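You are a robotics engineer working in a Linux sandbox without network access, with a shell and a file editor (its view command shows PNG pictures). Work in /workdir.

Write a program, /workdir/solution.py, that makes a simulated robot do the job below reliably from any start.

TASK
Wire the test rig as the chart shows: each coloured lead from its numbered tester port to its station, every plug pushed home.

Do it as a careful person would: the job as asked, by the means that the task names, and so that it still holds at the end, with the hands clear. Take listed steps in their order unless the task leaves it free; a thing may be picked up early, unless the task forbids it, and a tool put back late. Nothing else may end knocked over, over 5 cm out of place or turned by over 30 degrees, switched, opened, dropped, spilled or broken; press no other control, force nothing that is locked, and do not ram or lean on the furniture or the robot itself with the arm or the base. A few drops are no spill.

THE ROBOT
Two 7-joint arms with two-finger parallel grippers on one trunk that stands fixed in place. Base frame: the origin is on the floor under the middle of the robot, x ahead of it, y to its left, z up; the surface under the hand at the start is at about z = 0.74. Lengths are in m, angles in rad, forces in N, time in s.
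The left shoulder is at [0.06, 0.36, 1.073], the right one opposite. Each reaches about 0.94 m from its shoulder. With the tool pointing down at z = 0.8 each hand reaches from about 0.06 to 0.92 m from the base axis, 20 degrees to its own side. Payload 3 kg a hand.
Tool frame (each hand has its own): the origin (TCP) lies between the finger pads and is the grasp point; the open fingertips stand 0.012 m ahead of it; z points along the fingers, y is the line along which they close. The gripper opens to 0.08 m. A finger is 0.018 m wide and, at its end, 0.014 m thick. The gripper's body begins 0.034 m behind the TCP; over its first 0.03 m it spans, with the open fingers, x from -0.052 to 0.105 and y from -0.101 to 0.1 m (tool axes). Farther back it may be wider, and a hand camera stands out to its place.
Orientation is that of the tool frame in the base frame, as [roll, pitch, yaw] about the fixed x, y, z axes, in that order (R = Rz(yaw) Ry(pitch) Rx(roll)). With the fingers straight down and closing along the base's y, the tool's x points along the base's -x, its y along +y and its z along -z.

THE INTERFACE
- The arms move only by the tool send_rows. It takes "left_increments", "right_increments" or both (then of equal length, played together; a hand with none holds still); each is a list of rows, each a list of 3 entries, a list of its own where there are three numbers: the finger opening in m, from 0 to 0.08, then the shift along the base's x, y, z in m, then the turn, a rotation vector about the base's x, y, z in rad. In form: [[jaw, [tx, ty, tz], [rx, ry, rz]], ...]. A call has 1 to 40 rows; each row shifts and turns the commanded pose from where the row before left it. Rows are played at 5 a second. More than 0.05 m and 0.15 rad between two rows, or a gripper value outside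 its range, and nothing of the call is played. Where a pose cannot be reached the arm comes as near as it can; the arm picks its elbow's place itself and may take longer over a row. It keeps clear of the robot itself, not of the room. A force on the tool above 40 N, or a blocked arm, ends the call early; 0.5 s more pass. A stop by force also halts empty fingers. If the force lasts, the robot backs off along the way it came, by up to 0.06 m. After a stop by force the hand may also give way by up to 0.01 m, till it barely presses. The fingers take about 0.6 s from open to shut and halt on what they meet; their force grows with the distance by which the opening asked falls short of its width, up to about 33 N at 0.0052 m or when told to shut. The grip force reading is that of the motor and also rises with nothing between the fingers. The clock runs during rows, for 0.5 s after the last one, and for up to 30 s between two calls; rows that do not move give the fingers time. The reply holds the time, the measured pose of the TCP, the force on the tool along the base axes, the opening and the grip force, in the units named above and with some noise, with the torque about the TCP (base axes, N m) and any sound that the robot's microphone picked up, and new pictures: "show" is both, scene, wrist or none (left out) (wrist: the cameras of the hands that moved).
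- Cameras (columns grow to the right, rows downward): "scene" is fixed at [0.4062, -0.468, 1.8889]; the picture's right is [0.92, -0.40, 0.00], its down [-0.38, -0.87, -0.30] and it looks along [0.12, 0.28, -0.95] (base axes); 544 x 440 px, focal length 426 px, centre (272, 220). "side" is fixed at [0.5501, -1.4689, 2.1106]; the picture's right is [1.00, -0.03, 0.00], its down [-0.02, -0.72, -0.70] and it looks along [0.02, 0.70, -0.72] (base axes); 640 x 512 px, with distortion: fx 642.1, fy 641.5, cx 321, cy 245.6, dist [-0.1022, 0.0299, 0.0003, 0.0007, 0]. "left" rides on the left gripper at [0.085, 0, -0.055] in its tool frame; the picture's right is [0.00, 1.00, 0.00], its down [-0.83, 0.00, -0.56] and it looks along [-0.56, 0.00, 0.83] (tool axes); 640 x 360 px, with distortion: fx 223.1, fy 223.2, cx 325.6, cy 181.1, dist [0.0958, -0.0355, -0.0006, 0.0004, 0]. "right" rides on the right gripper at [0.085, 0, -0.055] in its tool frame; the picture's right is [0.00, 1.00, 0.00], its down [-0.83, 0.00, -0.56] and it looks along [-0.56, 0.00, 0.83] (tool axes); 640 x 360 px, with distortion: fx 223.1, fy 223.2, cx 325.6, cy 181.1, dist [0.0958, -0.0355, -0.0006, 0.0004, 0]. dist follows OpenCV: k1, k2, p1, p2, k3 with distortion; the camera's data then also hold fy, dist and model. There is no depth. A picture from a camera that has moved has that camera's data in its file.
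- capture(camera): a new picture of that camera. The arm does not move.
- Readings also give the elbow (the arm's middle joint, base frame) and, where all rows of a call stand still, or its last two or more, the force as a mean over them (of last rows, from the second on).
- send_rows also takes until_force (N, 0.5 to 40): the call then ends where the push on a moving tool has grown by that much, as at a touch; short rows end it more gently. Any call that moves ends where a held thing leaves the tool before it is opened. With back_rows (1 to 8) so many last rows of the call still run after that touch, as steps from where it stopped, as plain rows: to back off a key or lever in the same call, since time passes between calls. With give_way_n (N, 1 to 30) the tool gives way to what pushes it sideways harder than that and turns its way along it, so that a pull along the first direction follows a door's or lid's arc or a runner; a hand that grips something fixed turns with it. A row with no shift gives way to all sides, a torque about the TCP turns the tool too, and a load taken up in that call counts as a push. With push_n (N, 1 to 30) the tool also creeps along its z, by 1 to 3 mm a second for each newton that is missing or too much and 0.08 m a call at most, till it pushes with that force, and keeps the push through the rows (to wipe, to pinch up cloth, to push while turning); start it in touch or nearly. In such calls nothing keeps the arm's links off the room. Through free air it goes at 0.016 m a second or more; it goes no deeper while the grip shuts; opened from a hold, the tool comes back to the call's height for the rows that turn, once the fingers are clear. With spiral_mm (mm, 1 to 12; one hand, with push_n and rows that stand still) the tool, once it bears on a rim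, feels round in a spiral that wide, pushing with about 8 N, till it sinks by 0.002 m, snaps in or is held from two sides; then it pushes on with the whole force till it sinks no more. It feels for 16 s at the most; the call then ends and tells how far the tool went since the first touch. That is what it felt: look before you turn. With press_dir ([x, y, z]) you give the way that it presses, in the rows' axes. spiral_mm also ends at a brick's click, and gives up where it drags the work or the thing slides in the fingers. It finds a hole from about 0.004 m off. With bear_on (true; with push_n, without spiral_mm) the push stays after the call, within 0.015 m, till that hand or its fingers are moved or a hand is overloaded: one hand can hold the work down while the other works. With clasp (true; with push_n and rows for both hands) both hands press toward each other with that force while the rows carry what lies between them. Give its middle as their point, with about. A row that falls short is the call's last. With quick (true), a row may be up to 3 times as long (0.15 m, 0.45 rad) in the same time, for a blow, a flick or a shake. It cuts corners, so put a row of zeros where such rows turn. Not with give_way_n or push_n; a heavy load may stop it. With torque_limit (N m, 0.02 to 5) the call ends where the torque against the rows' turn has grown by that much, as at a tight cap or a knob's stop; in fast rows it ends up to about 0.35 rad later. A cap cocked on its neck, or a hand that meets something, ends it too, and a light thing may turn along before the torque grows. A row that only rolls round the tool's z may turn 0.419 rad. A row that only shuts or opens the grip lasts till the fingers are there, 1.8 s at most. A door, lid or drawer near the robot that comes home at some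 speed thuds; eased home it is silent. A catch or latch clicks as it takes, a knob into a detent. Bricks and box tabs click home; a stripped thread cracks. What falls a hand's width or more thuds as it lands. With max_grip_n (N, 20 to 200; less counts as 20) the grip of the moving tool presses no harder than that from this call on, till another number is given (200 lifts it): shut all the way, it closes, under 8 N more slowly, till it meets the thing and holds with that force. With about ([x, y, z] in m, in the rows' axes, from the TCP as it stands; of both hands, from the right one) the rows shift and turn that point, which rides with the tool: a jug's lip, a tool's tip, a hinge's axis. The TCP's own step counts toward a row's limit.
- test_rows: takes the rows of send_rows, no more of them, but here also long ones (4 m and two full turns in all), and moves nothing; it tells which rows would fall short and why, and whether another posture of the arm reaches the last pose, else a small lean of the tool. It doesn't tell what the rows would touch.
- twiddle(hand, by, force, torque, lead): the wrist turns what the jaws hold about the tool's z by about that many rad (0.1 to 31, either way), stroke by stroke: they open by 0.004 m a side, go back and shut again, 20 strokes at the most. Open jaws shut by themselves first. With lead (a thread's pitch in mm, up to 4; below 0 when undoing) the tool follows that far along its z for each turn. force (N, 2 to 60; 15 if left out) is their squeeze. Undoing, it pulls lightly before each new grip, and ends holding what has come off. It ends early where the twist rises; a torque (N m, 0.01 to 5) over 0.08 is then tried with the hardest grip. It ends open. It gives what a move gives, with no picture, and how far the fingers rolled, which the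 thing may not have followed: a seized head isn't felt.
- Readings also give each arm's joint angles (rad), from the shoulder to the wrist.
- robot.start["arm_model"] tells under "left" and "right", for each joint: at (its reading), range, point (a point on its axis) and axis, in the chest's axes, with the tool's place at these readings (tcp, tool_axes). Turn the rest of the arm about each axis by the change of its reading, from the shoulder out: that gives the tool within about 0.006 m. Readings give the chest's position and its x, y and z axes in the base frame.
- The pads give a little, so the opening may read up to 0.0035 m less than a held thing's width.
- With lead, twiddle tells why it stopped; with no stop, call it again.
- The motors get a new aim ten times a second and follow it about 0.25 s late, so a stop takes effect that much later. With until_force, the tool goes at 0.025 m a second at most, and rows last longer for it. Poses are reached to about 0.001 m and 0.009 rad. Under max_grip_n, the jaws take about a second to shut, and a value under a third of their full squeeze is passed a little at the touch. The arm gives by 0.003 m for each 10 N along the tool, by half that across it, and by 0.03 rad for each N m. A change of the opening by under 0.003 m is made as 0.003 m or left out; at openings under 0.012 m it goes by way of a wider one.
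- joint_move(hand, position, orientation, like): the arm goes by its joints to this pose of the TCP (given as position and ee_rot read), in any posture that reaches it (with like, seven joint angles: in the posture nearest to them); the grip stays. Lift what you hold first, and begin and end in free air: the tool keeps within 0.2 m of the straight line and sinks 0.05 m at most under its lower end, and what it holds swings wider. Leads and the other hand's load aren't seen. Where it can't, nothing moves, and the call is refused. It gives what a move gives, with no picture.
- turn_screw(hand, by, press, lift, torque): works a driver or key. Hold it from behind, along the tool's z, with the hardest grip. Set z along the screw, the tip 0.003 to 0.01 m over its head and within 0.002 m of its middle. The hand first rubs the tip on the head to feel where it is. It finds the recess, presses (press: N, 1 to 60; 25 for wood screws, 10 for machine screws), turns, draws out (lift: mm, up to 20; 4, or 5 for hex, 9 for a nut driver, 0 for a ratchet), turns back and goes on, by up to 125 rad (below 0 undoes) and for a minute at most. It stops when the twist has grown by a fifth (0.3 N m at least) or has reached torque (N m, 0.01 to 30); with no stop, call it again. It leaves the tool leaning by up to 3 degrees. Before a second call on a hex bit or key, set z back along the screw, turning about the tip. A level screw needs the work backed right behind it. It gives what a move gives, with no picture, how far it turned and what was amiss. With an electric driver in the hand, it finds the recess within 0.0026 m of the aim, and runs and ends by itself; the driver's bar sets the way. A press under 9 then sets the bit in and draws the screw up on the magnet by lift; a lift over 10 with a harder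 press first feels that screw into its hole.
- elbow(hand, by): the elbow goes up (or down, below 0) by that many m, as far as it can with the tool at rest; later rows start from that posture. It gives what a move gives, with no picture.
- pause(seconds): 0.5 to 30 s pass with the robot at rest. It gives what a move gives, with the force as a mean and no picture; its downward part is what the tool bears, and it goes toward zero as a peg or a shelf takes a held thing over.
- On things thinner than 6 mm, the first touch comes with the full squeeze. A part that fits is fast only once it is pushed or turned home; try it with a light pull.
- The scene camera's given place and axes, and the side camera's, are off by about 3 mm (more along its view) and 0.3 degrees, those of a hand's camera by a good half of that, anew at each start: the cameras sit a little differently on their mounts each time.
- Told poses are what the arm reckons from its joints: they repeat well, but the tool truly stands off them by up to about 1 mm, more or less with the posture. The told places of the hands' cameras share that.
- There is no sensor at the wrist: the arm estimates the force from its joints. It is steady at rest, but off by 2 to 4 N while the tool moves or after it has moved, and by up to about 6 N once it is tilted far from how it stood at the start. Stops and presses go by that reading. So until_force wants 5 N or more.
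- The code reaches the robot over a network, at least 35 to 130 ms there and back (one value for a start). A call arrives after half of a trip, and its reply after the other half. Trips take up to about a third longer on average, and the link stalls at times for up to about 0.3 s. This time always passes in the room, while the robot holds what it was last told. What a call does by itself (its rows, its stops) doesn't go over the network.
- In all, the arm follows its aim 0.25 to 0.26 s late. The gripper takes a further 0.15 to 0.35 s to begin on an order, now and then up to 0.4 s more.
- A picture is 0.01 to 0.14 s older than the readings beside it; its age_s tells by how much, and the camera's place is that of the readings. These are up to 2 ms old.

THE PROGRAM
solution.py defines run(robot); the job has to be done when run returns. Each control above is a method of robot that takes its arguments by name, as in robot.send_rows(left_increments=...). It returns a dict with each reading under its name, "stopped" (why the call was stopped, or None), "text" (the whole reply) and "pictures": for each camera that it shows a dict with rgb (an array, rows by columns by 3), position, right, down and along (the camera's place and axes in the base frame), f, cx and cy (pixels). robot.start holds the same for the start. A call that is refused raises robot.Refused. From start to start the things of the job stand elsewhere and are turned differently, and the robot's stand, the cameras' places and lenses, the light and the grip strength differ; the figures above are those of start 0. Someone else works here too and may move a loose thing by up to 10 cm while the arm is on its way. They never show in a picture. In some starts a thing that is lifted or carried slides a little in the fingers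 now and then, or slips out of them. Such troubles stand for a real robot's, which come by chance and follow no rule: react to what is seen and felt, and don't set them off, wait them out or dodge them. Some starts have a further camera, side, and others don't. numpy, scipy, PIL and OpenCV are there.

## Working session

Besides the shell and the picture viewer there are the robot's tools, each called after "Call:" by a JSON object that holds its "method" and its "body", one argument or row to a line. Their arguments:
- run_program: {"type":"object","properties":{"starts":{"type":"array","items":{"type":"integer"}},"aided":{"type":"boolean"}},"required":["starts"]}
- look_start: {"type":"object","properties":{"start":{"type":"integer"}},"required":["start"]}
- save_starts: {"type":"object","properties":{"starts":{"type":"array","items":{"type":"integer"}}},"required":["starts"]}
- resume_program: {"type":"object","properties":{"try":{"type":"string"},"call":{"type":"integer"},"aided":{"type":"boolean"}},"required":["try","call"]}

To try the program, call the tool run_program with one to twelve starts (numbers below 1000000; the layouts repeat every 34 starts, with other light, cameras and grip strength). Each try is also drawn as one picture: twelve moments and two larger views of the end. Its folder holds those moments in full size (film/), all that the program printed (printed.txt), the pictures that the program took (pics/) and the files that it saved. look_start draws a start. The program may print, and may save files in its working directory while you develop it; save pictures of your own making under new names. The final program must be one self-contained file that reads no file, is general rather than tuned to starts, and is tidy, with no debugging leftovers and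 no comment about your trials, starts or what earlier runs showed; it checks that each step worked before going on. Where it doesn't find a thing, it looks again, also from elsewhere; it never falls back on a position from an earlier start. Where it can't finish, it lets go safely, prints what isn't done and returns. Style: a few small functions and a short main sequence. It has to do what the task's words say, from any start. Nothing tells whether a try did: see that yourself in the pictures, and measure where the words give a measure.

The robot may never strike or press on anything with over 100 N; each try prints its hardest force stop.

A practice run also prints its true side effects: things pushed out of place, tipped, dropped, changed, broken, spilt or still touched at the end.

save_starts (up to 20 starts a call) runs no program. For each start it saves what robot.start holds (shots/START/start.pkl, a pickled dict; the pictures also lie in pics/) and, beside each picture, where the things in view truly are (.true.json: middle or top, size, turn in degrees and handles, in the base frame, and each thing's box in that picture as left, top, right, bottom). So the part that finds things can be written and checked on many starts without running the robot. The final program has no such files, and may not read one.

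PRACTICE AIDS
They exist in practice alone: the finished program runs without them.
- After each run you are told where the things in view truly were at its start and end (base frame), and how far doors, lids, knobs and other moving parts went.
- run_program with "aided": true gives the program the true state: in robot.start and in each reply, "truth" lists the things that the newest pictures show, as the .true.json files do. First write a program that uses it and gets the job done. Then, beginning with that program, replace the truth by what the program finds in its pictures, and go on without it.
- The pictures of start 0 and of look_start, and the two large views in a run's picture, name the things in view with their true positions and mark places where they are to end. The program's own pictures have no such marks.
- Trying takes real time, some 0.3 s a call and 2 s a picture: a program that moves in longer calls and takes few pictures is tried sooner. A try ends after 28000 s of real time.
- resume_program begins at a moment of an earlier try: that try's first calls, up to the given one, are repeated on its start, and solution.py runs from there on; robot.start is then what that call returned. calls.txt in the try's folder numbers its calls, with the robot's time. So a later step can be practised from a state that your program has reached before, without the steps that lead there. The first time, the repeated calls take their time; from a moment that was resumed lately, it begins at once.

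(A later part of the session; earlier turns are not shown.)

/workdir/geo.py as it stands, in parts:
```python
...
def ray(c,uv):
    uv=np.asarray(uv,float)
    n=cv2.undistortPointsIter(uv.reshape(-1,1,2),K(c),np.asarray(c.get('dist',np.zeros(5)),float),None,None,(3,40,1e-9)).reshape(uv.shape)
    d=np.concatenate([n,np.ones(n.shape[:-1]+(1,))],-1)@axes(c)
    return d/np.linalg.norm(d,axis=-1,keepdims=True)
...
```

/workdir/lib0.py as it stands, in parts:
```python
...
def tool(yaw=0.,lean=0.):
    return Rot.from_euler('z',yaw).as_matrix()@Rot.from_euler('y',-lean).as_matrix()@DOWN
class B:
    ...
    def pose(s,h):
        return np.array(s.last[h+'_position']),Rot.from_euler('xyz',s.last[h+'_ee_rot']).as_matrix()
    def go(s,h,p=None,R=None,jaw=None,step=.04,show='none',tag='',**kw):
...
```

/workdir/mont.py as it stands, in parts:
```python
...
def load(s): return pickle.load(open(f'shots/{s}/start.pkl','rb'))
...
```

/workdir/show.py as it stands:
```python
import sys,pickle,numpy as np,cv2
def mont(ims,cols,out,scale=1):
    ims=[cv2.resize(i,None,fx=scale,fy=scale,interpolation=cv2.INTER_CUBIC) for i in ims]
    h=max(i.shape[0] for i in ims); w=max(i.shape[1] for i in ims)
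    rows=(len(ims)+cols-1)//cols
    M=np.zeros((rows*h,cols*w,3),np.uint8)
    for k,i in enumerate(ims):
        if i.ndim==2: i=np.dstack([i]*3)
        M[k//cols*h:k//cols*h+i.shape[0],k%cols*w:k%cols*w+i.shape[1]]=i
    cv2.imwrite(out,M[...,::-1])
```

View /workdir/v/a.png

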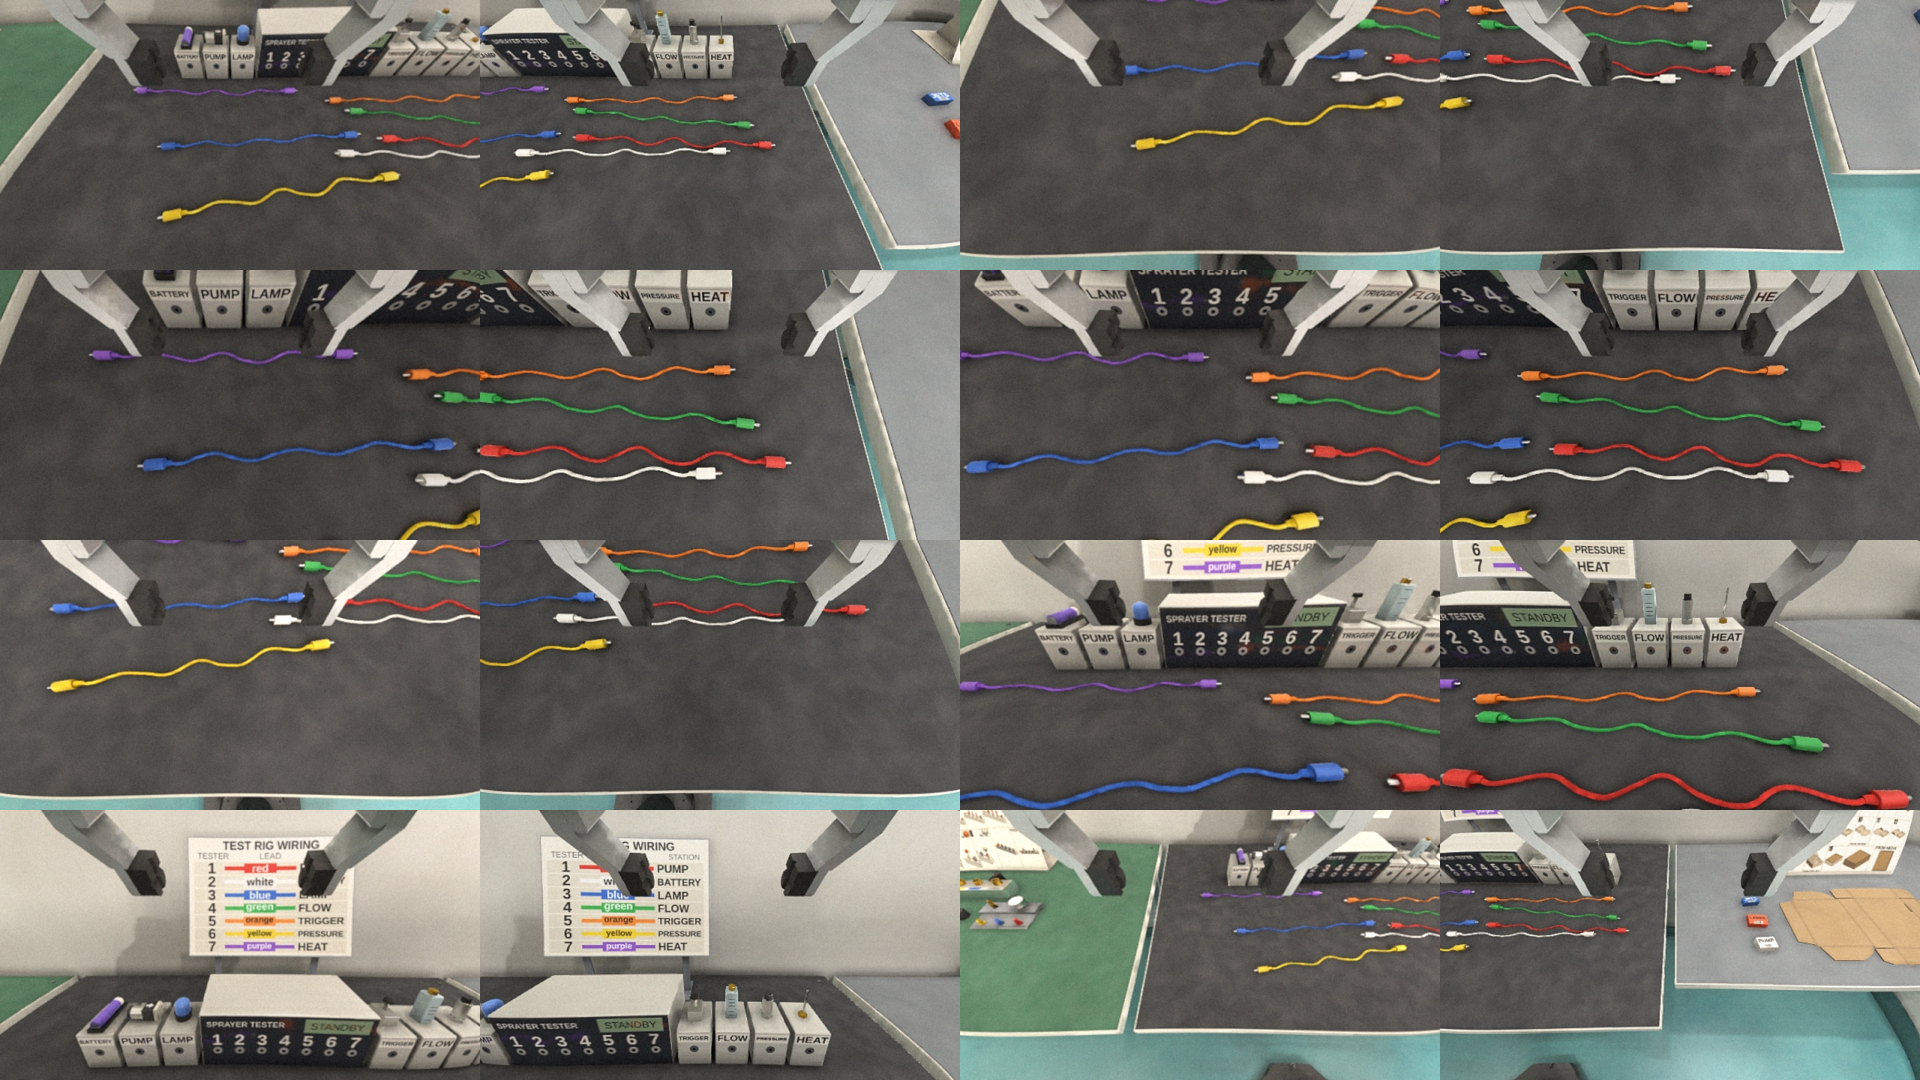

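```bash
cd /workdir; cat lib0.py > solution.py; cat >> solution.py <<'E'
import sys
def run(robot):
    sys.stdout=open('out.txt','w')
    b=B(robot); h='right'; TH=np.radians(30); b.jaw[h]=0.; R=tool(0,TH)
    S=np.array([.722,-.14,.78+.0095])
    for dy,dz in [(0,0),(1.5,0),(-1.5,0),(2.5,0),(-2.5,0),(3.5,0),(-3.5,0),(0,1.5),(0,-1.5),(0,2.5),(0,-2.5),(0,3.5),(0,-3.5),(5,0)]:
        o=np.array([0,dy,dz])*1e-3
        b.go(h,S+o+[-.039,0,0],R,tag='  back')
        p,_=b.pose(h)
        r=robot.send_rows(right_increments=[[0,[.001,0,0],[0,0,0]]]*12,until_force=7); b.last=r
        print((dy,dz),'from',np.round((p-S)*1e3,1),'to',np.round((b.pose(h)[0]-S)*1e3,1),r.get('heard'),(r['stopped'] or '')[:20],r['time_s'])
    o=np.array([0,3,3])*1e-3
    b.go(h,S+o+[-.037,0,0],R)
    r=robot.send_rows(right_increments=[[0,[0,0,0],[0,0,0]]]*5,push_n=18,spiral_mm=6,press_dir=[1,0,0]); b.last=r
    print(np.round((b.pose(h)[0]-S)*1e3,1),r['text'])
    sys.stdout.flush()
E
```

```text
(no output)
```

Call:
{"method": "resume_program", "body": {
  "try": "runs/005_start0",
  "call": 25
}}

```text
start 0: the program ran to its end; ended at 79 s after 30 calls; force stops 1, the hardest at 43 N; side effects: white lead a is still touched; picture: runs/008_start0/film.png
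truly, at the start (base frame, m): red lead middle [0.471, -0.27, 0.743]; red plug middle [0.481, -0.078, 0.747], turned 3.0 degrees; red plug middle [0.46, -0.461, 0.747], turned 171.0 degrees; white lead middle [0.53, -0.406, 0.743]; white plug middle [0.56, -0.217, 0.747], turned -5.0 degrees; white plug middle [0.499, -0.596, 0.747], turned 162.0 degrees; blue lead middle [0.589, 0.14, 0.743]; blue plug middle [0.586, 0.332, 0.747], turned 8.0 degrees; blue plug middle [0.591, -0.052, 0.747], turned 169.0 degrees; green lead middle [0.62, -0.454, 0.743]; green plug middle [0.626, -0.262, 0.747], turned 2.0 degrees; green plug middle [0.613, -0.645, 0.747], turned 170.0 degrees; orange lead middle [0.639, -0.35, 0.743]; orange plug middle [0.646, -0.159, 0.747], turned 1.0 degrees; orange plug middle [0.63, -0.542, 0.747], turned 170.0 degrees; yellow lead middle [0.502, 0.008, 0.743]
truly, at the end (base frame, m): red lead middle [0.471, -0.27, 0.743]; red plug middle [0.481, -0.078, 0.747], turned 3.0 degrees; red plug middle [0.46, -0.461, 0.747], turned 171.0 degrees; white lead middle [0.588, -0.262, 0.754]; white plug middle [0.709, -0.14, 0.781], turned -142.0 degrees; white plug middle [0.514, -0.438, 0.747], turned 162.0 degrees; blue lead middle [0.589, 0.14, 0.743]; blue plug middle [0.591, -0.052, 0.747], turned 169.0 degrees; green lead middle [0.62, -0.454, 0.743]; green plug middle [0.626, -0.262, 0.747], turned 2.0 degrees; green plug middle [0.613, -0.645, 0.747], turned 170.0 degrees; orange lead middle [0.639, -0.35, 0.743]; orange plug middle [0.646, -0.159, 0.747], turned 1.0 degrees; orange plug middle [0.63, -0.542, 0.747], turned 170.0 degrees; yellow lead middle [0.502, 0.008, 0.743]; yellow plug middle [0.49, 0.2, 0.747], turned 7.0 degrees
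```

```bash
cd /workdir; grep -v "back\|^left\|chest" $(ls -d runs/* | tail -1)/out.txt | cut -c1-400
```

```text
(0, 0) from [-38.7  -0.1   0.7] to [-29.9   1.1   0.4] None stopped in row 12 (r 28.9
(1.5, 0) from [-38.8   0.    0.5] to [-31.9   1.    0.7] None stopped in row 11 (r 32.6
(-1.5, 0) from [-38.1  -2.2  -0.2] to [-33.5  -1.8  -0.6] None stopped in row 8 (ri 35.6
(2.5, 0) from [-38.8   1.8   0.2] to [-31.3   1.1   0.6] None stopped in row 11 (r 39.2
(-2.5, 0) from [-39.2  -1.4  -0.2] to [-32.8  -0.9  -0.2] None stopped in row 9 (ri 42.5
(3.5, 0) from [-39.3   2.7  -0.3] to [-31.5   2.    0. ] None stopped in row 12 (r 46.6
(-3.5, 0) from [-37.8  -2.3   0.4] to [-33.3  -2.2  -0.4] None stopped in row 8 (ri 49.7
(0, 1.5) from [-39.1  -0.7   1.3] to [-29.7   0.7   0.5] None stopped in row 12 (r 53.8
(0, -1.5) from [-39.6  -0.9  -0.1] to [-32.7   0.6  -0.4] None stopped in row 10 (r 57.3
(0, 2.5) from [-38.4  -2.5   2.5] to [-33.3  -1.5   2.7] None stopped in row 9 (ri 60.6
(0, -2.5) from [-38.4  -0.6  -1.8] to [-32.7   0.1  -2.5] None stopped in row 9 (ri 63.9
(0, 3.5) from [-38.6  -1.1   3.1] to [-32.9   0.    2.6] None stopped in row 9 (ri 67.2
(0, -3.5) from [-38.6  -1.3  -2.3] to [-32.8  -0.1  -2.4] None stopped in row 9 (ri 70.5
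(5, 0) from [-38.9   4.7  -0.6] to [-33.1   5.2  -0.4] None stopped in row 9 (ri 73.8
 right t 74.6 err [ 0.1 -0.5  0. ] [0.003 0.006 0.   ] F [1.1, 2.0, 1.5] w 0.0128 33.1 None
[-23.3   2.    2.2] time_s: 79.2
right_position: [0.6987, -0.138, 0.7917]
right_ee_rot: [-3.129, 0.504, 3.138]
right_wrist_force: [3.8, -0.3, 0.4]
right_mean force: [-6.59, 1.6, 1.23]
right_torque: [-0.21, 0.18, 0.05]
right_gripper_width: 0.0128
right_gripper_force: 33.1
right_joint angles: [0.271, 0.991, 0.335, 1.36, 2.112, -0.565, -1.913]
right_elbow: [0.349, -0.2519, 1.181]
right joints allow a turn about the tool's z of: [4.363, -1.745]
the right tool went since the first touch: [0.0099, -0.001, -0.0012]
heard: snap
stops so far: 1, the hardest at 43 N
stopped in row 5 (right hand): the force on the tool passed its limit at 43 N (the readings are from after the stop); the commanded pose is now the measured one
```

```bash
cd /workdir; mkdir -p src; cat > src/a_cam.py <<'E'
import cv2
import numpy as np
from scipy import ndimage, optimize
from scipy.spatial.transform import Rotation

TABLE_Z = 0.74
UP = np.array([0.0, 0.0, 1.0])
PORTS = 0.12 - 0.04 * np.arange(7)
STATIONS = np.array([0.33, 0.26, 0.19, -0.19, -0.26, -0.33, -0.40])
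SOCKETS = np.concatenate([PORTS, STATIONS])
SOCKET_Z = 0.04
FINGER_ROW = 238


def unit(v):
    return v / np.linalg.norm(v, axis=-1, keepdims=True)


def heading(yaw):
    return np.stack([np.cos(yaw), np.sin(yaw), np.zeros_like(yaw)], -1)


def wrap(angle):
    return (angle + np.pi) % (2 * np.pi) - np.pi


def turn(rotvec):
    return Rotation.from_rotvec(rotvec).as_matrix()


class View:
    """One picture with its camera model; `mount` corrects the camera's told place and axes."""

    def __init__(self, picture, hand=None, mount=np.zeros(6)):
        self.rgb = np.asarray(picture["rgb"])
        self.hand = hand
        self.told = (np.array(picture["position"], float),
                     np.array([picture["right"], picture["down"], picture["along"]], float))
        self.focal = np.array([picture["f"], picture.get("fy", picture["f"])], float)
        self.centre = np.array([picture["cx"], picture["cy"]], float)
        self.dist = np.array(picture.get("dist", np.zeros(5)), float)
        self.grey = self.rgb.astype(np.float32).mean(2)
        self.remount(mount)

    def remount(self, mount):
        position, axes = self.told
        self.position = position + mount[:3] @ axes
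        self.axes = turn(mount[3:]) @ axes

    def project(self, points):
        local = (np.asarray(points, float) - self.position) @ self.axes.T
        depth = np.maximum(local[..., 2], 1e-4)
        x, y = local[..., 0] / depth, local[..., 1] / depth
        k1, k2, p1, p2, k3 = self.dist
        r2 = np.minimum(x * x + y * y, 2.6)
        gain = 1 + r2 * (k1 + r2 * (k2 + r2 * k3))
        u = x * gain + 2 * p1 * x * y + p2 * (r2 + 2 * x * x)
        v = y * gain + p1 * (r2 + 2 * y * y) + 2 * p2 * x * y
        return np.stack([u, v], -1) * self.focal + self.centre

    def sees(self, points, margin=2, last_row=FINGER_ROW):
        """Which points lie in the part of the picture that the fingers leave free."""
        u, v = np.moveaxis(self.project(points), -1, 0)
        height, width = self.grey.shape
        bottom = last_row if self.hand else height
        return (u >= margin) & (u < width - margin) & (v >= margin) & (v < bottom - margin)

    def sample(self, image, points):
        pixels = np.clip(self.project(points), -9, 9999).astype(np.float32)
        flat = pixels.reshape(-1, 2)
        pad = -len(flat) % 1024
        grid = np.concatenate([flat, np.zeros((pad, 2), np.float32)]).reshape(-1, 1024, 2)
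        values = cv2.remap(image, grid, None, cv2.INTER_LINEAR, borderMode=cv2.BORDER_REPLICATE)
        return values.reshape((-1,) + image.shape[2:])[:len(flat)].reshape(pixels.shape[:-1] + image.shape[2:])


class Rig:
    """Frame of the socket row: `out` from its face, `along` to the left of port 4, `up` from the bench."""

    def __init__(self, x, y, z, yaw):
        self.origin = np.array([x, y, z])
        self.yaw = yaw
        self.inward = heading(yaw)
        self.left = np.cross(UP, self.inward)

    def point(self, out, along, up=0.0):
        out, along, up = (np.asarray(c, float)[..., None] for c in (out, along, up))
        return self.origin - out * self.inward + along * self.left + up * UP

    def local(self, points):
        offset = np.asarray(points) - self.origin
        return -offset @ self.inward, offset @ self.left, offset[..., 2]

    def socket(self, index):
        return self.point(0, SOCKETS[index], SOCKET_Z)
E
cat > src/b_rig.py <<'E'


def rig_contrast(views, poses):
    """How well the light station faces and the dark tester face and bench fit each (x, y, yaw)."""
    faces = [s + side for s in STATIONS for side in (-0.02, 0.02)]
    light = [(0, s, z) for s in faces for z in (0.008, 0.028)]
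    dark = [(0.009, s, 0) for s in faces] + [(0, s, z) for s in (0.372, -0.442) for z in (0.008, 0.02, 0.03)]
    dark += [(0, s, z) for s in (-0.14, -0.13, -0.06, 0.06, 0.13, 0.14) for z in (0.008, 0.02)]
    out, along, up = np.array(light + dark).T
    weight = np.concatenate([np.full(len(light), 1 / len(light)), np.full(len(dark), -1 / len(dark))])
    x, y, yaw = poses.T[..., None]
    points = np.stack([x - out * np.cos(yaw) - along * np.sin(yaw), y - out * np.sin(yaw) + along * np.cos(yaw),
                       np.broadcast_to(TABLE_Z + up, x.shape[:1] + up.shape)], -1)
    total = np.zeros(points.shape[:2])
    count = np.zeros(points.shape[:2])
    for view in views:
        shade = np.log(cv2.GaussianBlur(view.rgb.min(2).astype(np.float32), (0, 0), 1) + 10)
        shade = np.clip((shade - np.median(shade[:FINGER_ROW])) / 0.6, 0, 1)
        seen = view.sees(points)
        total += seen * (view.sample(shade, points) - 0.5)
        count += seen
    return (total / np.maximum(count, 1)) @ weight


def grid(*axes):
    return np.stack(np.meshgrid(*axes, indexing="ij"), -1).reshape(-1, len(axes))


def rough_rig(views):
    poses = grid(np.arange(0.55, 0.98, 0.012), np.arange(-0.42, 0.25, 0.015), np.arange(-0.3, 0.301, 0.03))
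    for step in (1, 0.3):
        best = poses[np.argmax(rig_contrast(views, poses))]
        poses = best + grid(*[np.linspace(-1, 1, 9)] * 3) * step * np.array([0.014, 0.018, 0.04])
    scores = rig_contrast(views, poses)
    x, y, yaw = poses[scores >= scores.max() - 0.01].mean(0)
    return Rig(x, y, TABLE_Z, yaw) if scores.max() > 0.5 else None


def find_ring(view, rig, index, reach):
    """The place on the rig's face where this picture shows the socket's ring, or None."""
    step, half = 0.0004, 26
    radius = np.hypot(*np.mgrid[-half:half + 1, -half:half + 1]) * step
    hole, ring, face = (0.0, 1.0, 0.05) if index < len(PORTS) else (0.0, 0.4, 1.0)
    template = np.where(radius < 0.003, hole, np.where(radius < 0.007, ring, face)).astype(np.float32)
    pixel = np.linalg.norm(rig.socket(index) - view.position) / view.focal[0]
    template = cv2.GaussianBlur(template, (0, 0), 0.8 * pixel / step)
    span = half + int(reach / step)
    down, across = np.mgrid[-span:span + 1, -span:span + 1] * step
    patch = view.sample(view.grey, rig.point(0, SOCKETS[index] + across, SOCKET_Z + down))
    match = cv2.matchTemplate(patch, template, cv2.TM_CCOEFF_NORMED, mask=(radius < 0.0098).astype(np.float32))
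    match = np.nan_to_num(match, posinf=0, neginf=0)
    row, col = np.unravel_index(np.argmax(match), match.shape)
    if match[row, col] < 0.8 or not (0 < row < len(match) - 1 and 0 < col < len(match) - 1):
        return None
    peak = [0.5 * (a - c) / (a - 2 * b + c - 1e-9)
            for a, b, c in (match[row - 1:row + 2, col], match[row, col - 1:col + 2])]
    up, along = (np.array([row, col]) + peak + half - span) * step
    return rig.point(0, SOCKETS[index] + along, SOCKET_Z + up)


def rings_in(views, rig, reach):
    found = []
    for view in views:
        for index in range(len(SOCKETS)):
            socket = rig.socket(index)
            if view.sees(socket, 8) and unit(socket - view.position) @ rig.inward > 0.55:
                place = find_ring(view, rig, index, reach)
                if place is not None:
                    found.append((view, index, view.project(place)))
    return found


def fit_rig(rig, rings):
    """The rig's pose and the mounts of both hand cameras that best explain the rings."""
    spread = np.tile([0.0015] * 3 + [0.003] * 3, 2)
    views = {id(view): view for view, _, _ in rings}.values()

    def residual(p):
        for view in views:
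            view.remount(p[4:10] if view.hand == "left" else p[10:])
        trial = Rig(*p[:4])
        misses = [view.project(trial.socket(index)) - pixel for view, index, pixel in rings]
        return np.concatenate([np.ravel(misses) / 0.6, p[4:] / spread])

    start = np.concatenate([rig.origin, [rig.yaw], np.zeros(12)])
    best = optimize.least_squares(residual, start, x_scale=0.002, loss="soft_l1").x
    residual(best)
    return Rig(*best[:4]), {"left": best[4:10], "right": best[10:]}
E
cat > t_rig.py <<'E'
exec(open('src/a_cam.py').read()+open('src/b_rig.py').read())
import pickle,time
rigs={}
for s in range(12):
    L=pickle.load(open(f'runs/007_start{s}/log.pkl','rb'))
    V=[View(l[1],l[0]) for l in L[:16]]
    t=time.time(); r=rough_rig([V[10],V[11],V[12],V[13]]); t1=time.time()-t
    vs=[V[i] for i in (10,11,12,13,6,7)]
    rings=rings_in(vs,r,.012)
    r2,m=fit_rig(r,rings)
    res=np.array([v.project(r2.socket(i))-p for v,i,p in rings])
    print(s,np.round(r.origin[:2],3),round(np.degrees(r.yaw),1),'|',np.round(r2.origin,4),round(np.degrees(r2.yaw),2),len(rings),len({i for _,i,_ in rings}),res.std(0).round(2),np.round(m['left']*1e3,1),round(t1,1))
    rigs[s]=(list(r2.origin)+[r2.yaw],m)
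pickle.dump(rigs,open('rigs.pkl','wb'))
E
python3 t_rig.py
```

```text
0 [ 0.73 -0.14] 0.0 | [ 0.7243 -0.1402  0.7382] -0.13 8 7 [0.05 0.05] [ 0.4  0.2 -0.3  0.2 -0.5  0.1] 1.5Traceback (most recent call last):
  File "/workdir/t_rig.py", line 9, in <module>
    rings=rings_in(vs,r,.012)
  File "<string>", line 160, in rings_in
AttributeError: 'NoneType' object has no attribute 'socket'
```

```bash
cd /workdir; cat > t2.py <<'E'
exec(open('src/a_cam.py').read()+open('src/b_rig.py').read())
import pickle,time
from show import mont
L=pickle.load(open(f'runs/007_start0/log.pkl','rb'))
V=[View(l[1],l[0]) for l in L[:16]]
rig=Rig(.722,-.14,.74,0)
ims=[]
for i in (10,11,6,7,4,5):
    z,u=np.mgrid[.13:-.01:-.0005,.4:-.47:-.0005]
    ims.append(V[i].sample(V[i].rgb,rig.point(0,u,z)))
    print(i,V[i].sees(rig.socket(np.arange(14)),8).astype(int),V[i].project(rig.socket(3)))
mont(ims,1,'v/a.png',.7)
E
python3 t2.py
```

```text
10 [1 1 1 1 1 1 1 1 1 1 0 0 0 0] [124.09650675 193.32878569]
11 [1 1 1 1 1 1 1 0 0 1 1 1 1 1] [456.55908699 194.37785117]
6 [0 0 0 0 0 0 0 0 0 0 0 0 0 0] [124.14807393 268.48184775]
7 [0 0 0 0 0 0 0 0 0 0 0 0 0 0] [422.74125933 265.34833984]
4 [0 0 0 0 0 0 0 0 0 0 0 0 0 0] [-18.76025418 266.75443217]
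5 [0 0 0 0 0 0 0 0 0 0 0 0 0 0] [565.60612276 269.7022355 ]
```

View /workdir/v/a.png

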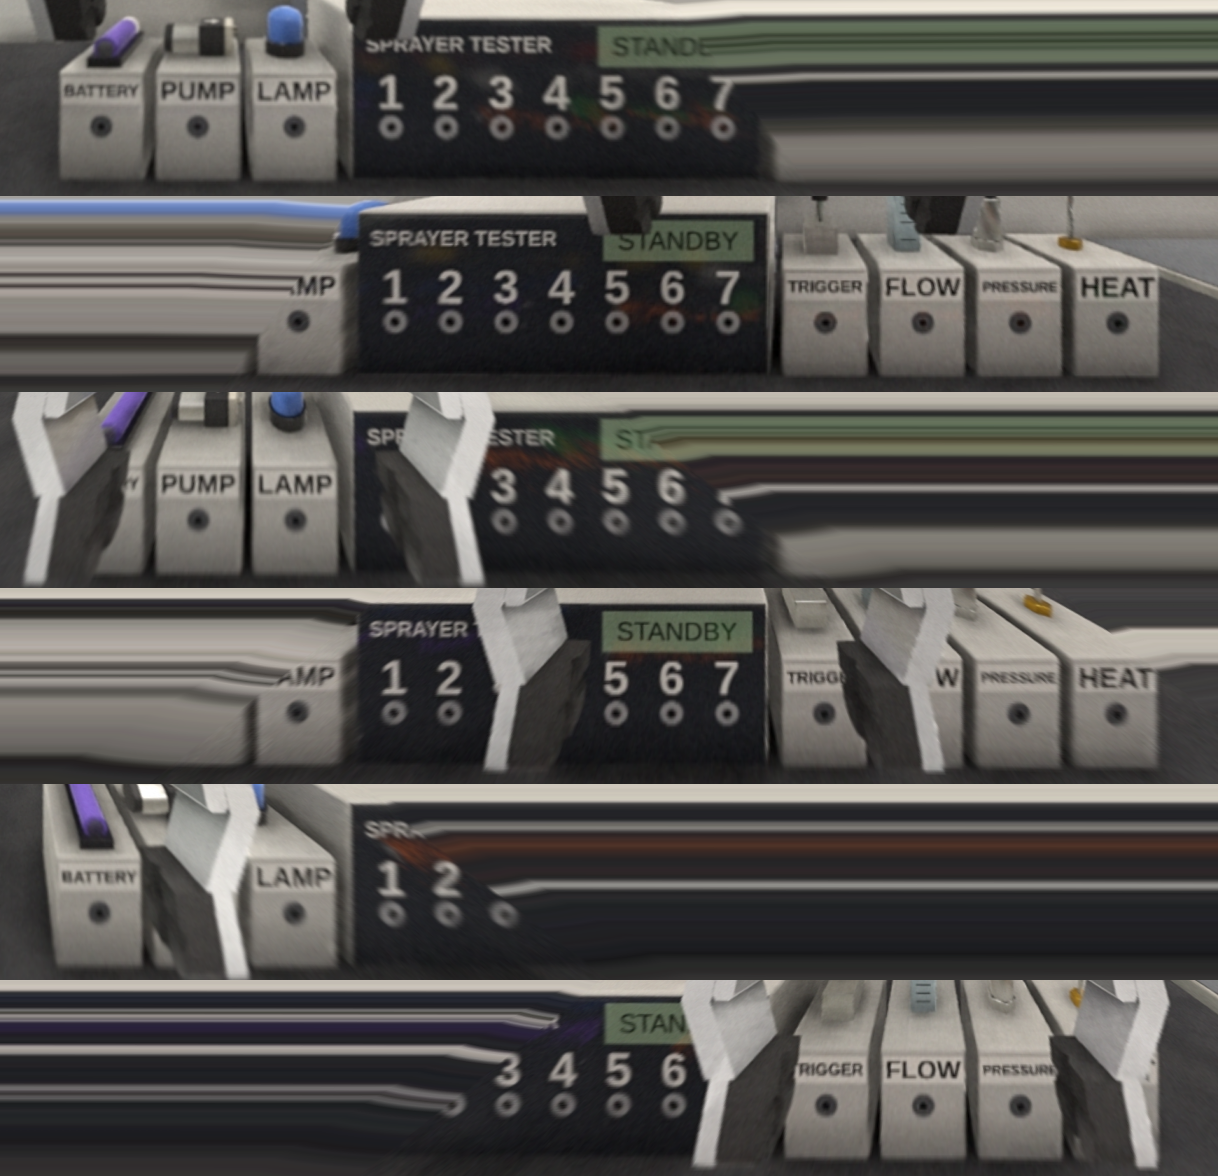

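```bash
cd /workdir; cat > t2.py <<'E'
exec(open('src/a_cam.py').read()+open('src/b_rig.py').read().replace('if scores.max() > 0.5 else None','if print(round(scores.max(),2),end=" ") is None else None'))
import pickle,time
from show import mont
L=pickle.load(open(f'runs/003_start0/log.pkl','rb'))
rig=Rig(.722,-.14,.74,0)
for i,k in ((4,2),(5,11),(13,8)):
    v=View(L[i][1],'r'); z,u=np.mgrid[-.015:.015:.0001,-.015:.015:.0001]
    p=v.sample(v.grey,rig.point(0,SOCKETS[k]+u,.04+z))
    q=p[100:200,100:200]; c=np.array(np.unravel_index(np.argmin(cv2.GaussianBlur(p,(0,0),12)[115:185,115:185]),(70,70)))+115
    r=np.hypot(*(np.mgrid[:300,:300]-c[:,None,None]))/10
    print(c,[int(p[(r>=a)&(r<a+.5)].mean()) for a in np.arange(0,11,.5)])
for s in range(12):
    L=pickle.load(open(f'runs/007_start{s}/log.pkl','rb'))
    V=[View(l[1],l[0]) for l in L[:16]]
    r=rough_rig([V[10],V[11],V[12],V[13]]); print(s,r.origin.round(3),round(r.yaw,3))
E
python3 t2.py
```

```text
[145 159] [10, 9, 8, 9, 17, 36, 61, 81, 93, 97, 98, 98, 98, 98, 95, 81, 59, 37, 27, 25, 25, 25]
[141 163] [15, 15, 14, 18, 25, 37, 50, 55, 53, 49, 47, 46, 46, 49, 57, 72, 89, 102, 108, 110, 110, 110]
[142 145] [13, 13, 14, 19, 30, 45, 57, 61, 58, 54, 52, 51, 52, 56, 67, 83, 100, 112, 118, 119, 118, 118]
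0.84 0 [ 0.73 -0.14  0.74] 0.001
0.44 1 [ 0.778 -0.091  0.74 ] 0.004
0.31 2 [ 0.778 -0.04   0.74 ] -0.001
0.63 3 [0.729 0.011 0.74 ] 0.001
0.42 4 [0.779 0.008 0.74 ] -0.004
0.85 5 [ 0.727 -0.094  0.74 ] -0.004
0.76 6 [ 0.728 -0.091  0.74 ] -0.0
0.49 7 [ 0.731 -0.041  0.74 ] -0.005
0.99 8 [ 0.724 -0.091  0.74 ] 0.004
0.32 9 [0.776 0.008 0.74 ] 0.006
0.73 10 [ 0.73  -0.041  0.74 ] 0.0
0.94 11 [ 0.729 -0.138  0.74 ] -0.001
```

```bash
cd /workdir; python3 - <<'E'
s=open('src/b_rig.py').read()
s=s.replace("np.median(shade[:FINGER_ROW])","np.percentile(shade[:FINGER_ROW], 20)")
s=s.replace(" if scores.max() > 0.5 else None","")
s=s.replace("step, half = 0.0004, 26","step, half = 0.0004, 28").replace("(0.0, 1.0, 0.05) if","(0.0, 1.0, 0.15) if").replace("radius < 0.003, hole, np.where(radius < 0.007","radius < 0.0028, hole, np.where(radius < 0.008").replace("radius < 0.0098","radius < 0.011")
open('src/b_rig.py','w').write(s)
E
python3 t_rig.py
```

```text
0 [ 0.729 -0.139] -0.2 | [ 0.7246 -0.1403  0.7381] -0.11 21 14 [0.07 0.09] [ 0.5  0.2 -0.7  0.3  0.6  0. ] 1.6
1 [ 0.777 -0.089] 0.2 | [ 0.7718 -0.0903  0.74  ] 0.01 36 14 [0.13 0.1 ] [-0.3 -0.1  0.6 -0.3  2.6 -1.6] 1.5
2 [ 0.777 -0.041] -0.0 | [ 0.7733 -0.0403  0.7384] 0.01 35 14 [0.18 0.11] [-0.1  0.7 -0.3  0.3 -1.5  1.3] 1.4
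3 [0.728 0.01 ] 0.1 | [0.7237 0.0108 0.7386] 0.13 20 14 [0.08 0.1 ] [-0.6 -0.2  1.9 -0.3  0.4 -1. ] 1.4
4 [0.776 0.008] 0.2 | [0.772  0.0097 0.7392] 0.17 28 14 [0.2  0.19] [ 1.5 -1.  -0.   0.  -3.8 -0.8] 1.2
5 [ 0.727 -0.093] -0.2 | [ 0.721  -0.0915  0.7398] -0.17 21 14 [0.07 0.05] [-0.5  0.2  2.9  0.1  0.5  1.8] 1.5
6 [ 0.727 -0.092] -0.1 | [ 0.7214 -0.0906  0.7383] -0.14 21 14 [0.04 0.09] [-0.   0.5 -0.7  0.6  0.5  0.8] 1.2
7 [ 0.731 -0.041] -0.4 | [ 0.7238 -0.0395  0.7388] 0.14 19 14 [0.08 0.17] [ 1.5 -0.7  0.4 -0.7 -1.   1.4] 1.2
8 [ 0.723 -0.091] 0.2 | [ 0.7225 -0.0915  0.7386] -0.11 21 14 [0.04 0.05] [ 0.5  1.1  0.2  1.1 -0.5  1.4] 1.4
9 [0.776 0.008] 0.2 | [0.7729 0.0104 0.7395] 0.02 37 14 [0.22 0.22] [-1.3 -0.1  4.3 -0.4 -1.7  0.2] 1.5
10 [ 0.729 -0.041] -0.0 | [ 0.7222 -0.0404  0.7397] 0.07 19 14 [0.09 0.08] [ 1.7 -0.4 -1.  -0.4 -0.4 -3.3] 1.4
11 [ 0.726 -0.139] -0.0 | [ 0.725  -0.1402  0.7374] 0.07 20 14 [0.1  0.07] [ 0.2 -0.3 -2.3 -0.3 -0.1 -1.8] 1.5
```

```bash
cd /workdir; cat > t2.py <<'E'
exec(open('src/a_cam.py').read()+open('src/b_rig.py').read())
import pickle,time
from show import mont
ims=[]
for s in range(4):
    L=pickle.load(open(f'runs/007_start{s}/log.pkl','rb'))
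    for h in (0,1):
        I=np.min([L[i+h][1]['rgb'].min(2) for i in (0,2,4,6,8)],0)
        pic=dict(L[h][1]); pic.update(position=[.085,0,-.055],right=[0,1,0],down=[-.8279,0,-.5608],along=[-.5608,0,.8279])
        v=View(pic,'l')
        z,y=np.mgrid[-.02:.02:.0001,.035:.075:.0001]
        for sg in (1,-1):
            im=v.sample(I.astype(np.float32),np.stack([0*z+.009,sg*y,z],-1)).clip(0,255).astype(np.uint8)
            im=np.dstack([im]*3)
            for k in range(0,400,50): cv2.line(im,(k,0),(k,400),(0,120,200),1); cv2.line(im,(0,k),(400,k),(0,120,200),1)
            ims.append(im)
mont(ims[:8],4,'v/a.png',1)
E
python3 t2.py
```

```text
(no output)
```

View /workdir/v/a.png

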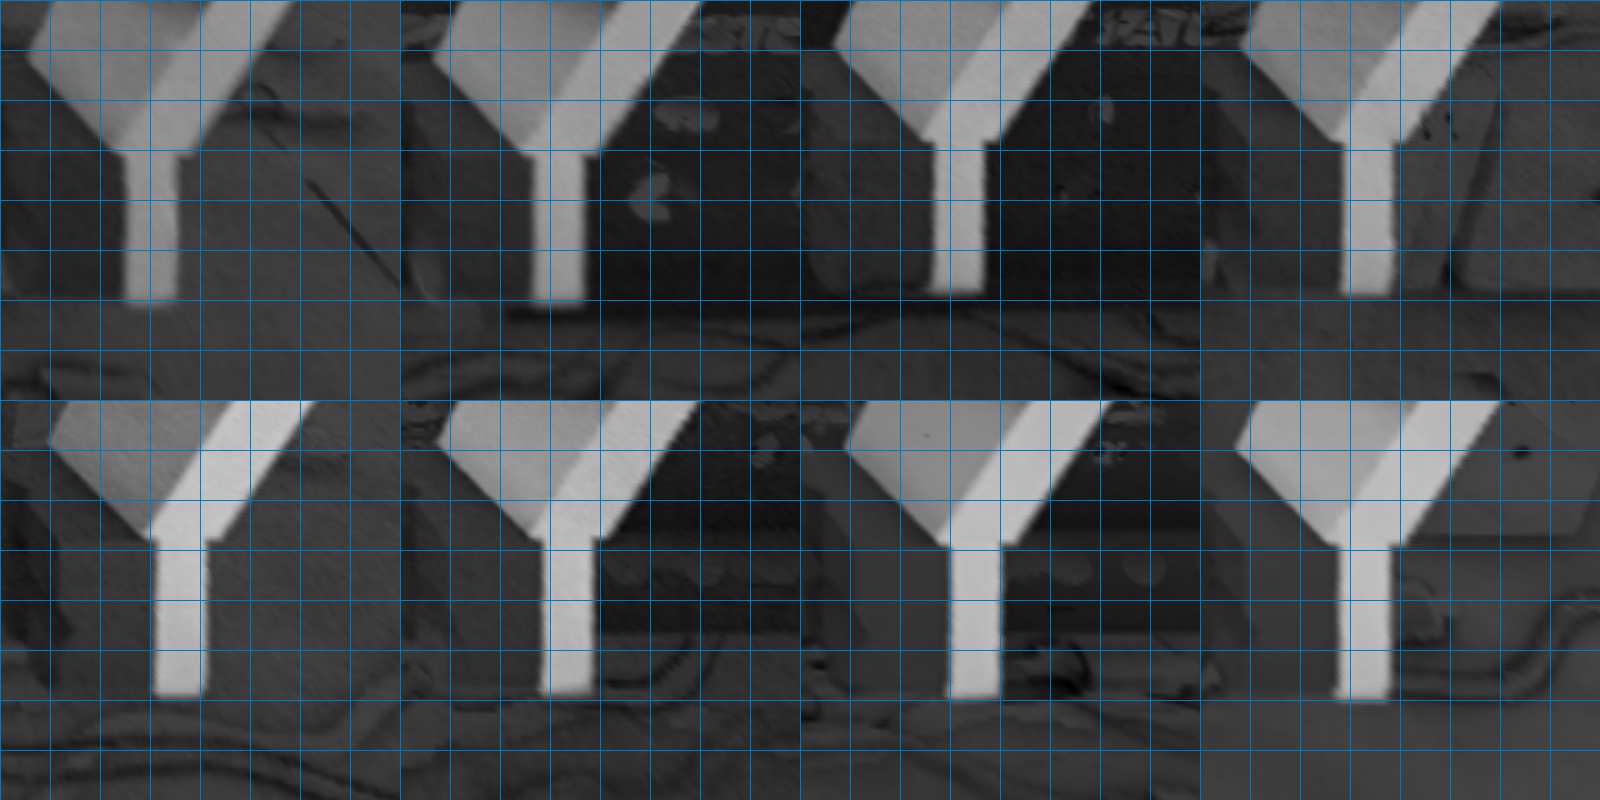

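```bash
cd /workdir; python3 - <<'E'
s=open('src/b_rig.py').read()
a=s.index('def find_ring')
s=s[:a]+'''def locate(view, image, centre, across, down, template, mask, reach):
    """The pixel at which a flat pattern, expected at `centre` in the plane across/down, is seen, or None."""
    half = len(template) // 2
    span = half + int(reach / CELL)
    rows, cols = np.mgrid[-span:span + 1, -span:span + 1][..., None] * CELL
    patch = view.sample(image, centre + cols * across + rows * down)
    blur = 0.8 * np.linalg.norm(centre - view.position) / view.focal[0] / CELL
    template = cv2.GaussianBlur(template.astype(np.float32), (0, 0), blur)
    match = cv2.matchTemplate(patch, template, cv2.TM_CCOEFF_NORMED, mask=mask.astype(np.float32))
    match = np.nan_to_num(match, posinf=0, neginf=0)
    row, col = np.unravel_index(np.argmax(match), match.shape)
    if match[row, col] < 0.8 or not (0 < row < len(match) - 1 and 0 < col < len(match) - 1):
        return None
    peak = [0.5 * (a - c) / (a - 2 * b + c - 1e-9)
            for a, b, c in (match[row - 1:row + 2, col], match[row, col - 1:col + 2])]
    shift = (np.array([row, col]) + peak + half - span) * CELL
    return view.project(centre + shift[1] * across + shift[0] * down)


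def find_ring(view, rig, index, reach):
    """The pixel of an empty socket's ring, or None."""
    socket = rig.socket(index)
    if not view.sees(socket, 8, 250) or unit(socket - view.position) @ rig.inward < 0.55:
        return None
    radius = np.hypot(*np.mgrid[-28:29, -28:29]) * CELL
    ring, face = (1.0, 0.15) if index < len(PORTS) else (0.4, 1.0)
    template = np.where(radius < 0.0028, 0.0, np.where(radius < 0.008, ring, face))
    return locate(view, view.grey, socket, rig.left, UP, template, radius < 0.011, reach)


def find_fingertips(views):
    """Marks for the light ends of one hand's open fingers; the darkest of several pictures hides the room."""
    view = views[0]
    darkest = np.min([v.rgb.min(2) for v in views], 0).astype(np.float32)
    down, across = np.mgrid[-15:16, -15:16] * CELL
    template = (abs(across) < 0.0026) & (down < 0.0001)
    position, axes = view.tool
    tips = [position + axes @ (FINGERTIP * [1, side, 1]) for side in (1, -1)]
    pixels = [locate(view, darkest, tip, axes[:, 1], axes[:, 2], template, np.ones_like(down), 0.006) for tip in tips]
    return [(view, tip, pixel) for tip, pixel in zip(tips, pixels) if pixel is not None]


def fit_rig(rig, rings, tips):
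    """The rig's pose and the mounts of both hand cameras that best explain the rings and fingertips."""
    spread = np.tile([0.0012] * 3 + [0.002] * 3, 2)
    views = {mark[0] for mark in rings + tips}

    def residual(p):
        for view in views:
            view.remount(p[4:10] if view.hand == "left" else p[10:])
        trial = Rig(*p[:4])
        misses = [view.project(trial.socket(index)) - pixel for view, index, pixel in rings]
        misses += [4 * (view.project(tip) - pixel) for view, tip, pixel in tips]
        return np.concatenate([np.ravel(misses) / 0.8, p[4:] / spread])

    start = np.concatenate([rig.origin, [rig.yaw], np.zeros(12)])
    best = optimize.least_squares(residual, start, x_scale=0.002, loss="soft_l1").x
    residual(best)
    return Rig(*best[:4]), {"left": best[4:10], "right": best[10:]}
'''
open('src/b_rig.py','w').write(s)
s=open('src/a_cam.py').read()
s=s.replace("FINGER_ROW = 238","FINGER_ROW = 238\nFINGERTIP = np.array([0.009, 0.051, 0.0097])\nCELL = 0.0004")
s=s.replace("hand=None, mount=np.zeros(6)):","hand=None, tool=None, mount=np.zeros(6)):").replace("        self.hand = hand\n","        self.hand, self.tool = hand, tool\n")
open('src/a_cam.py','w').write(s)
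E
cat > tl.py <<'E'
import pickle,time,glob
exec(''.join(open(f).read() for f in sorted(glob.glob('src/[a-d]_*.py'))))
from show import mont
def views(s):
    L=pickle.load(open(f'runs/007_start{s}/log.pkl','rb'))
    return [View(l[1],l[0],(np.array(l[2][l[0]+'_position']),Rotation.from_euler('xyz',l[2][l[0]+'_ee_rot']).as_matrix())) for l in L[:16]],L
E
cat > t_rig.py <<'E'
exec(open('tl.py').read())
from geo import ray
rigs={}; T=[]
for s in range(12):
    V,L=views(s)
    r=rough_rig([V[10],V[11],V[12],V[13]])
    vs=[V[i] for i in (10,11,12,13,6,7)]
    rings=[(v,i,p) for v in vs for i in range(14) if (p:=find_ring(v,r,i,.012)) is not None]
    tips=[]
    for h in (0,1):
        t=find_fingertips(V[h:12:2]); tips+=t; row=[]
        for v,tip,pix in t:
            d=v.tool[1].T@ray(L[h][1],pix); o=v.tool[1].T@(v.position-v.tool[0]); q=o+d*(.009-o[0])/d[0]; row+=[q[1],q[2]]
        T.append(row)
    r2,m=fit_rig(r,rings,tips)
    res=np.array([v.project(r2.socket(i))-p for v,i,p in rings])
    print(s,np.round(r2.origin,4),round(np.degrees(r2.yaw),2),len(rings),len({i for _,i,_ in rings}),res.std(0).round(2),np.round(m['left']*1e3,1),np.round(m['right']*1e3,1))
    rigs[s]=(list(r2.origin)+[r2.yaw],m)
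T=np.array(T)*1e3; print(T.mean(0),T.std(0))
pickle.dump(rigs,open('rigs.pkl','wb'))
E
python3 t_rig.py
```

```text
0 [ 0.7241 -0.14    0.738 ] 0.05 21 14 [0.17 0.19] [ 0.5 -0.2 -1.2 -0.6 -0.3  1.4] [-0.  -0.5  0.7  0.4  0.7  4. ]
1 [ 0.7748 -0.0905  0.739 ] -0.05 36 14 [0.2  0.18] [-0.4  0.3  4.  -0.2  3.1 -1.1] [ 0.2  1.1  1.5 -0.8  2.7 -0.4]
2 [ 0.7736 -0.0405  0.7383] -0.09 35 14 [0.28 0.23] [-0.7  0.6  0.4  1.  -1.7 -1. ] [ 0.8 -0.1  0.3 -1.3  4.3 -2.4]
3 [0.7248 0.0107 0.7382] 0.01 20 14 [0.19 0.44] [-0.6 -0.6  3.4  1.9  0.9 -2.8] [ 0.4  0.5 -1.6 -2.  -0.4  1.6]
4 [0.7737 0.0097 0.7379] 0.06 28 14 [0.22 0.31] [ 1.8  0.3  2.1 -3.7 -2.4 -2. ] [-1.5 -0.6  5.5  3.1  2.1  1.2]
5 [ 0.7243 -0.0908  0.7389] -0.05 21 14 [0.12 0.15] [0.2 0.6 6.4 1.2 0.6 2.7] [ 1.3  1.5  0.4 -0.8 -0.9  3.1]
6 [ 0.7236 -0.0906  0.7379] -0.02 21 14 [0.16 0.27] [-0.6  0.9  1.4  1.6 -1.   0.1] [ 0.4  1.1  2.9 -1.2  1.2  2.9]
7 [ 0.7238 -0.0396  0.7375] 0.04 19 14 [0.14 0.26] [ 1.6 -1.   1.1 -2.2 -0.3  0.3] [-1.9 -0.8  0.5  1.2  0.4 -1.1]
8 [ 0.7242 -0.091   0.7385] 0.11 21 14 [0.24 0.36] [ 0.6  0.8  1.6  3.8 -1.8  1.5] [ 0.4  0.9  1.5 -2.4  0.2  3.7]
9 [0.7738 0.0098 0.7399] -0.01 37 14 [0.33 0.32] [-2.   1.2  4.6 -1.2 -1.6 -1.2] [ 1.7  0.6 -0.5  1.  -1.9 -1.6]
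10 [ 0.7242 -0.0411  0.7379] 0.24 19 14 [0.31 0.17] [ 0.9 -1.5  1.9  0.5 -0.6 -1.3] [-2.4  0.9  3.2 -0.8  2.   3.4]
11 [ 0.7234 -0.1403  0.7381] 0.18 20 14 [0.21 0.23] [-0.2 -0.6 -3.6 -0.  -0.3 -2.9] [-0.4  0.5  0.6  0.   1.9  3.6]Traceback (most recent call last):
  File "/workdir/t_rig.py", line 19, in <module>
    T=np.array(T)*1e3; print(T.mean(0),T.std(0))
      ~~~~~~~~^^^
ValueError: setting an array element with a sequence. The requested array has an inhomogeneous shape after 1 dimensions. The detected shape was (24,) + inhomogeneous part.
```

```bash
cd /workdir; sed -i 's/^T=np.array(T)\*1e3/print([len(t) for t in T]); T=np.array([t for t in T if len(t)==4])*1e3/' t_rig.py; python3 t_rig.py | tail -2; cat > t2.py <<'E'
exec(open('tl.py').read())
from geo import ray
# fingertips in the start pictures too, for a larger sample
T=[]
for s in range(12,24):
    d=pickle.load(open(f'shots/{s}/start.pkl','rb'))
    for h in('left','right'):
        v=View(d['pictures'][h],h,(np.array(d[h+'_position']),Rotation.from_euler('xyz',d[h+'_ee_rot']).as_matrix()))
        t=find_fingertips([v]); row=[]
        for v,tip,pix in t:
            dd=v.tool[1].T@ray(d['pictures'][h],pix); o=v.tool[1].T@(v.position-v.tool[0]); q=o+dd*(.009-o[0])/dd[0]; row+=[q[1],q[2]]
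        T.append(row)
print([len(t) for t in T]); T=np.array([t for t in T if len(t)==4])*1e3; print(T.mean(0),T.std(0))
E
python3 t2.py
```

```text
[4, 4, 4, 4, 4, 2, 4, 4, 4, 4, 4, 4, 4, 4, 2, 2, 4, 4, 4, 4, 4, 4, 4, 4]
[ 51.86906043   9.52292109 -51.88196215   9.62867376] [1.82832176 1.14269243 1.26263624 1.17330695]
[4, 2, 2, 0, 4, 2, 4, 0, 2, 0, 0, 0, 4, 2, 2, 0, 4, 2, 2, 0, 2, 2, 0, 2]
[ 51.23459409  10.05259873 -50.91515706  10.1804469 ] [1.4935827  1.58089075 1.77511962 1.65007602]
```

```bash
cd /workdir; sed -i 's/0.009, 0.051, 0.0097/0.009, 0.0518, 0.0096/' src/a_cam.py; sed -i 's/np.ones_like(down), 0.006)/np.ones_like(down), 0.009)/' src/b_rig.py; python3 t_rig.py
```

```text
0 [ 0.7226 -0.14    0.7385] 0.06 21 14 [0.18 0.21] [ 0.5 -0.5 -2.8 -0.7 -0.4  1.4] [-0.1 -0.9 -0.8  0.5  0.6  4.3]
1 [ 0.7731 -0.0905  0.7395] -0.03 36 14 [0.2  0.14] [-0.4 -0.   2.5 -0.1  3.2 -1.1] [ 0.2  0.7  0.  -0.5  2.5 -0.3]
2 [ 0.7723 -0.0402  0.7388] -0.03 35 14 [0.3  0.22] [-0.9  0.2 -1.2  1.3 -2.9 -0.9] [ 1.1 -0.2 -0.7 -1.3  3.7 -1.9]
3 [0.7233 0.0107 0.7387] 0.01 20 14 [0.19 0.44] [-0.7 -0.9  1.8  1.8  0.9 -2.7] [ 0.4  0.2 -3.2 -2.2 -0.3  1.6]
4 [0.7722 0.0097 0.7385] 0.07 28 14 [0.23 0.34] [ 1.8 -0.1  0.6 -3.3 -2.3 -2. ] [-1.5 -1.   4.   3.3  1.8  1.4]
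5 [ 0.7229 -0.0908  0.7394] -0.04 21 14 [0.14 0.16] [0.2 0.2 4.9 1.1 0.6 2.9] [ 1.3  1.1 -1.1 -0.7 -0.9  3.3]
6 [ 0.7221 -0.0906  0.7384] -0.02 21 14 [0.16 0.28] [-0.6  0.5 -0.2  1.6 -1.1 -0. ] [ 0.5  0.7  1.3 -1.2  1.2  3. ]
7 [ 0.7229 -0.0396  0.7379] 0.05 19 14 [0.19 0.25] [ 1.3 -1.3  0.1 -1.9 -1.   0.4] [-1.4 -1.  -0.3  1.1  1.2 -1. ]
8 [ 0.7227 -0.091   0.7391] 0.1 21 14 [0.23 0.37] [ 0.6  0.5  0.1  3.9 -1.8  1.4] [ 0.4  0.6 -0.1 -2.4  0.2  3.7]
9 [0.7722 0.0098 0.7404] -0.01 37 14 [0.35 0.33] [-2.   0.9  3.1 -1.  -1.5 -1.4] [ 1.7  0.2 -2.1  1.2 -1.9 -1.5]
10 [ 0.7227 -0.0411  0.7384] 0.23 19 14 [0.31 0.17] [ 1.  -1.9  0.4  0.6 -0.6 -1.4] [-2.4  0.6  1.7 -0.9  1.9  3.5]
11 [ 0.7219 -0.1404  0.7387] 0.18 20 14 [0.21 0.22] [-0.2 -1.  -5.2 -0.1 -0.3 -2.8] [-0.4  0.1 -1.   0.   1.8  3.6]
[4, 4, 4, 4, 4, 2, 4, 4, 4, 4, 4, 4, 4, 4, 2, 2, 4, 4, 4, 4, 4, 4, 4, 4]
[ 51.86717202   9.51187223 -51.88307955   9.6256566 ] [1.82812102 1.14763041 1.26464869 1.16999315]
```

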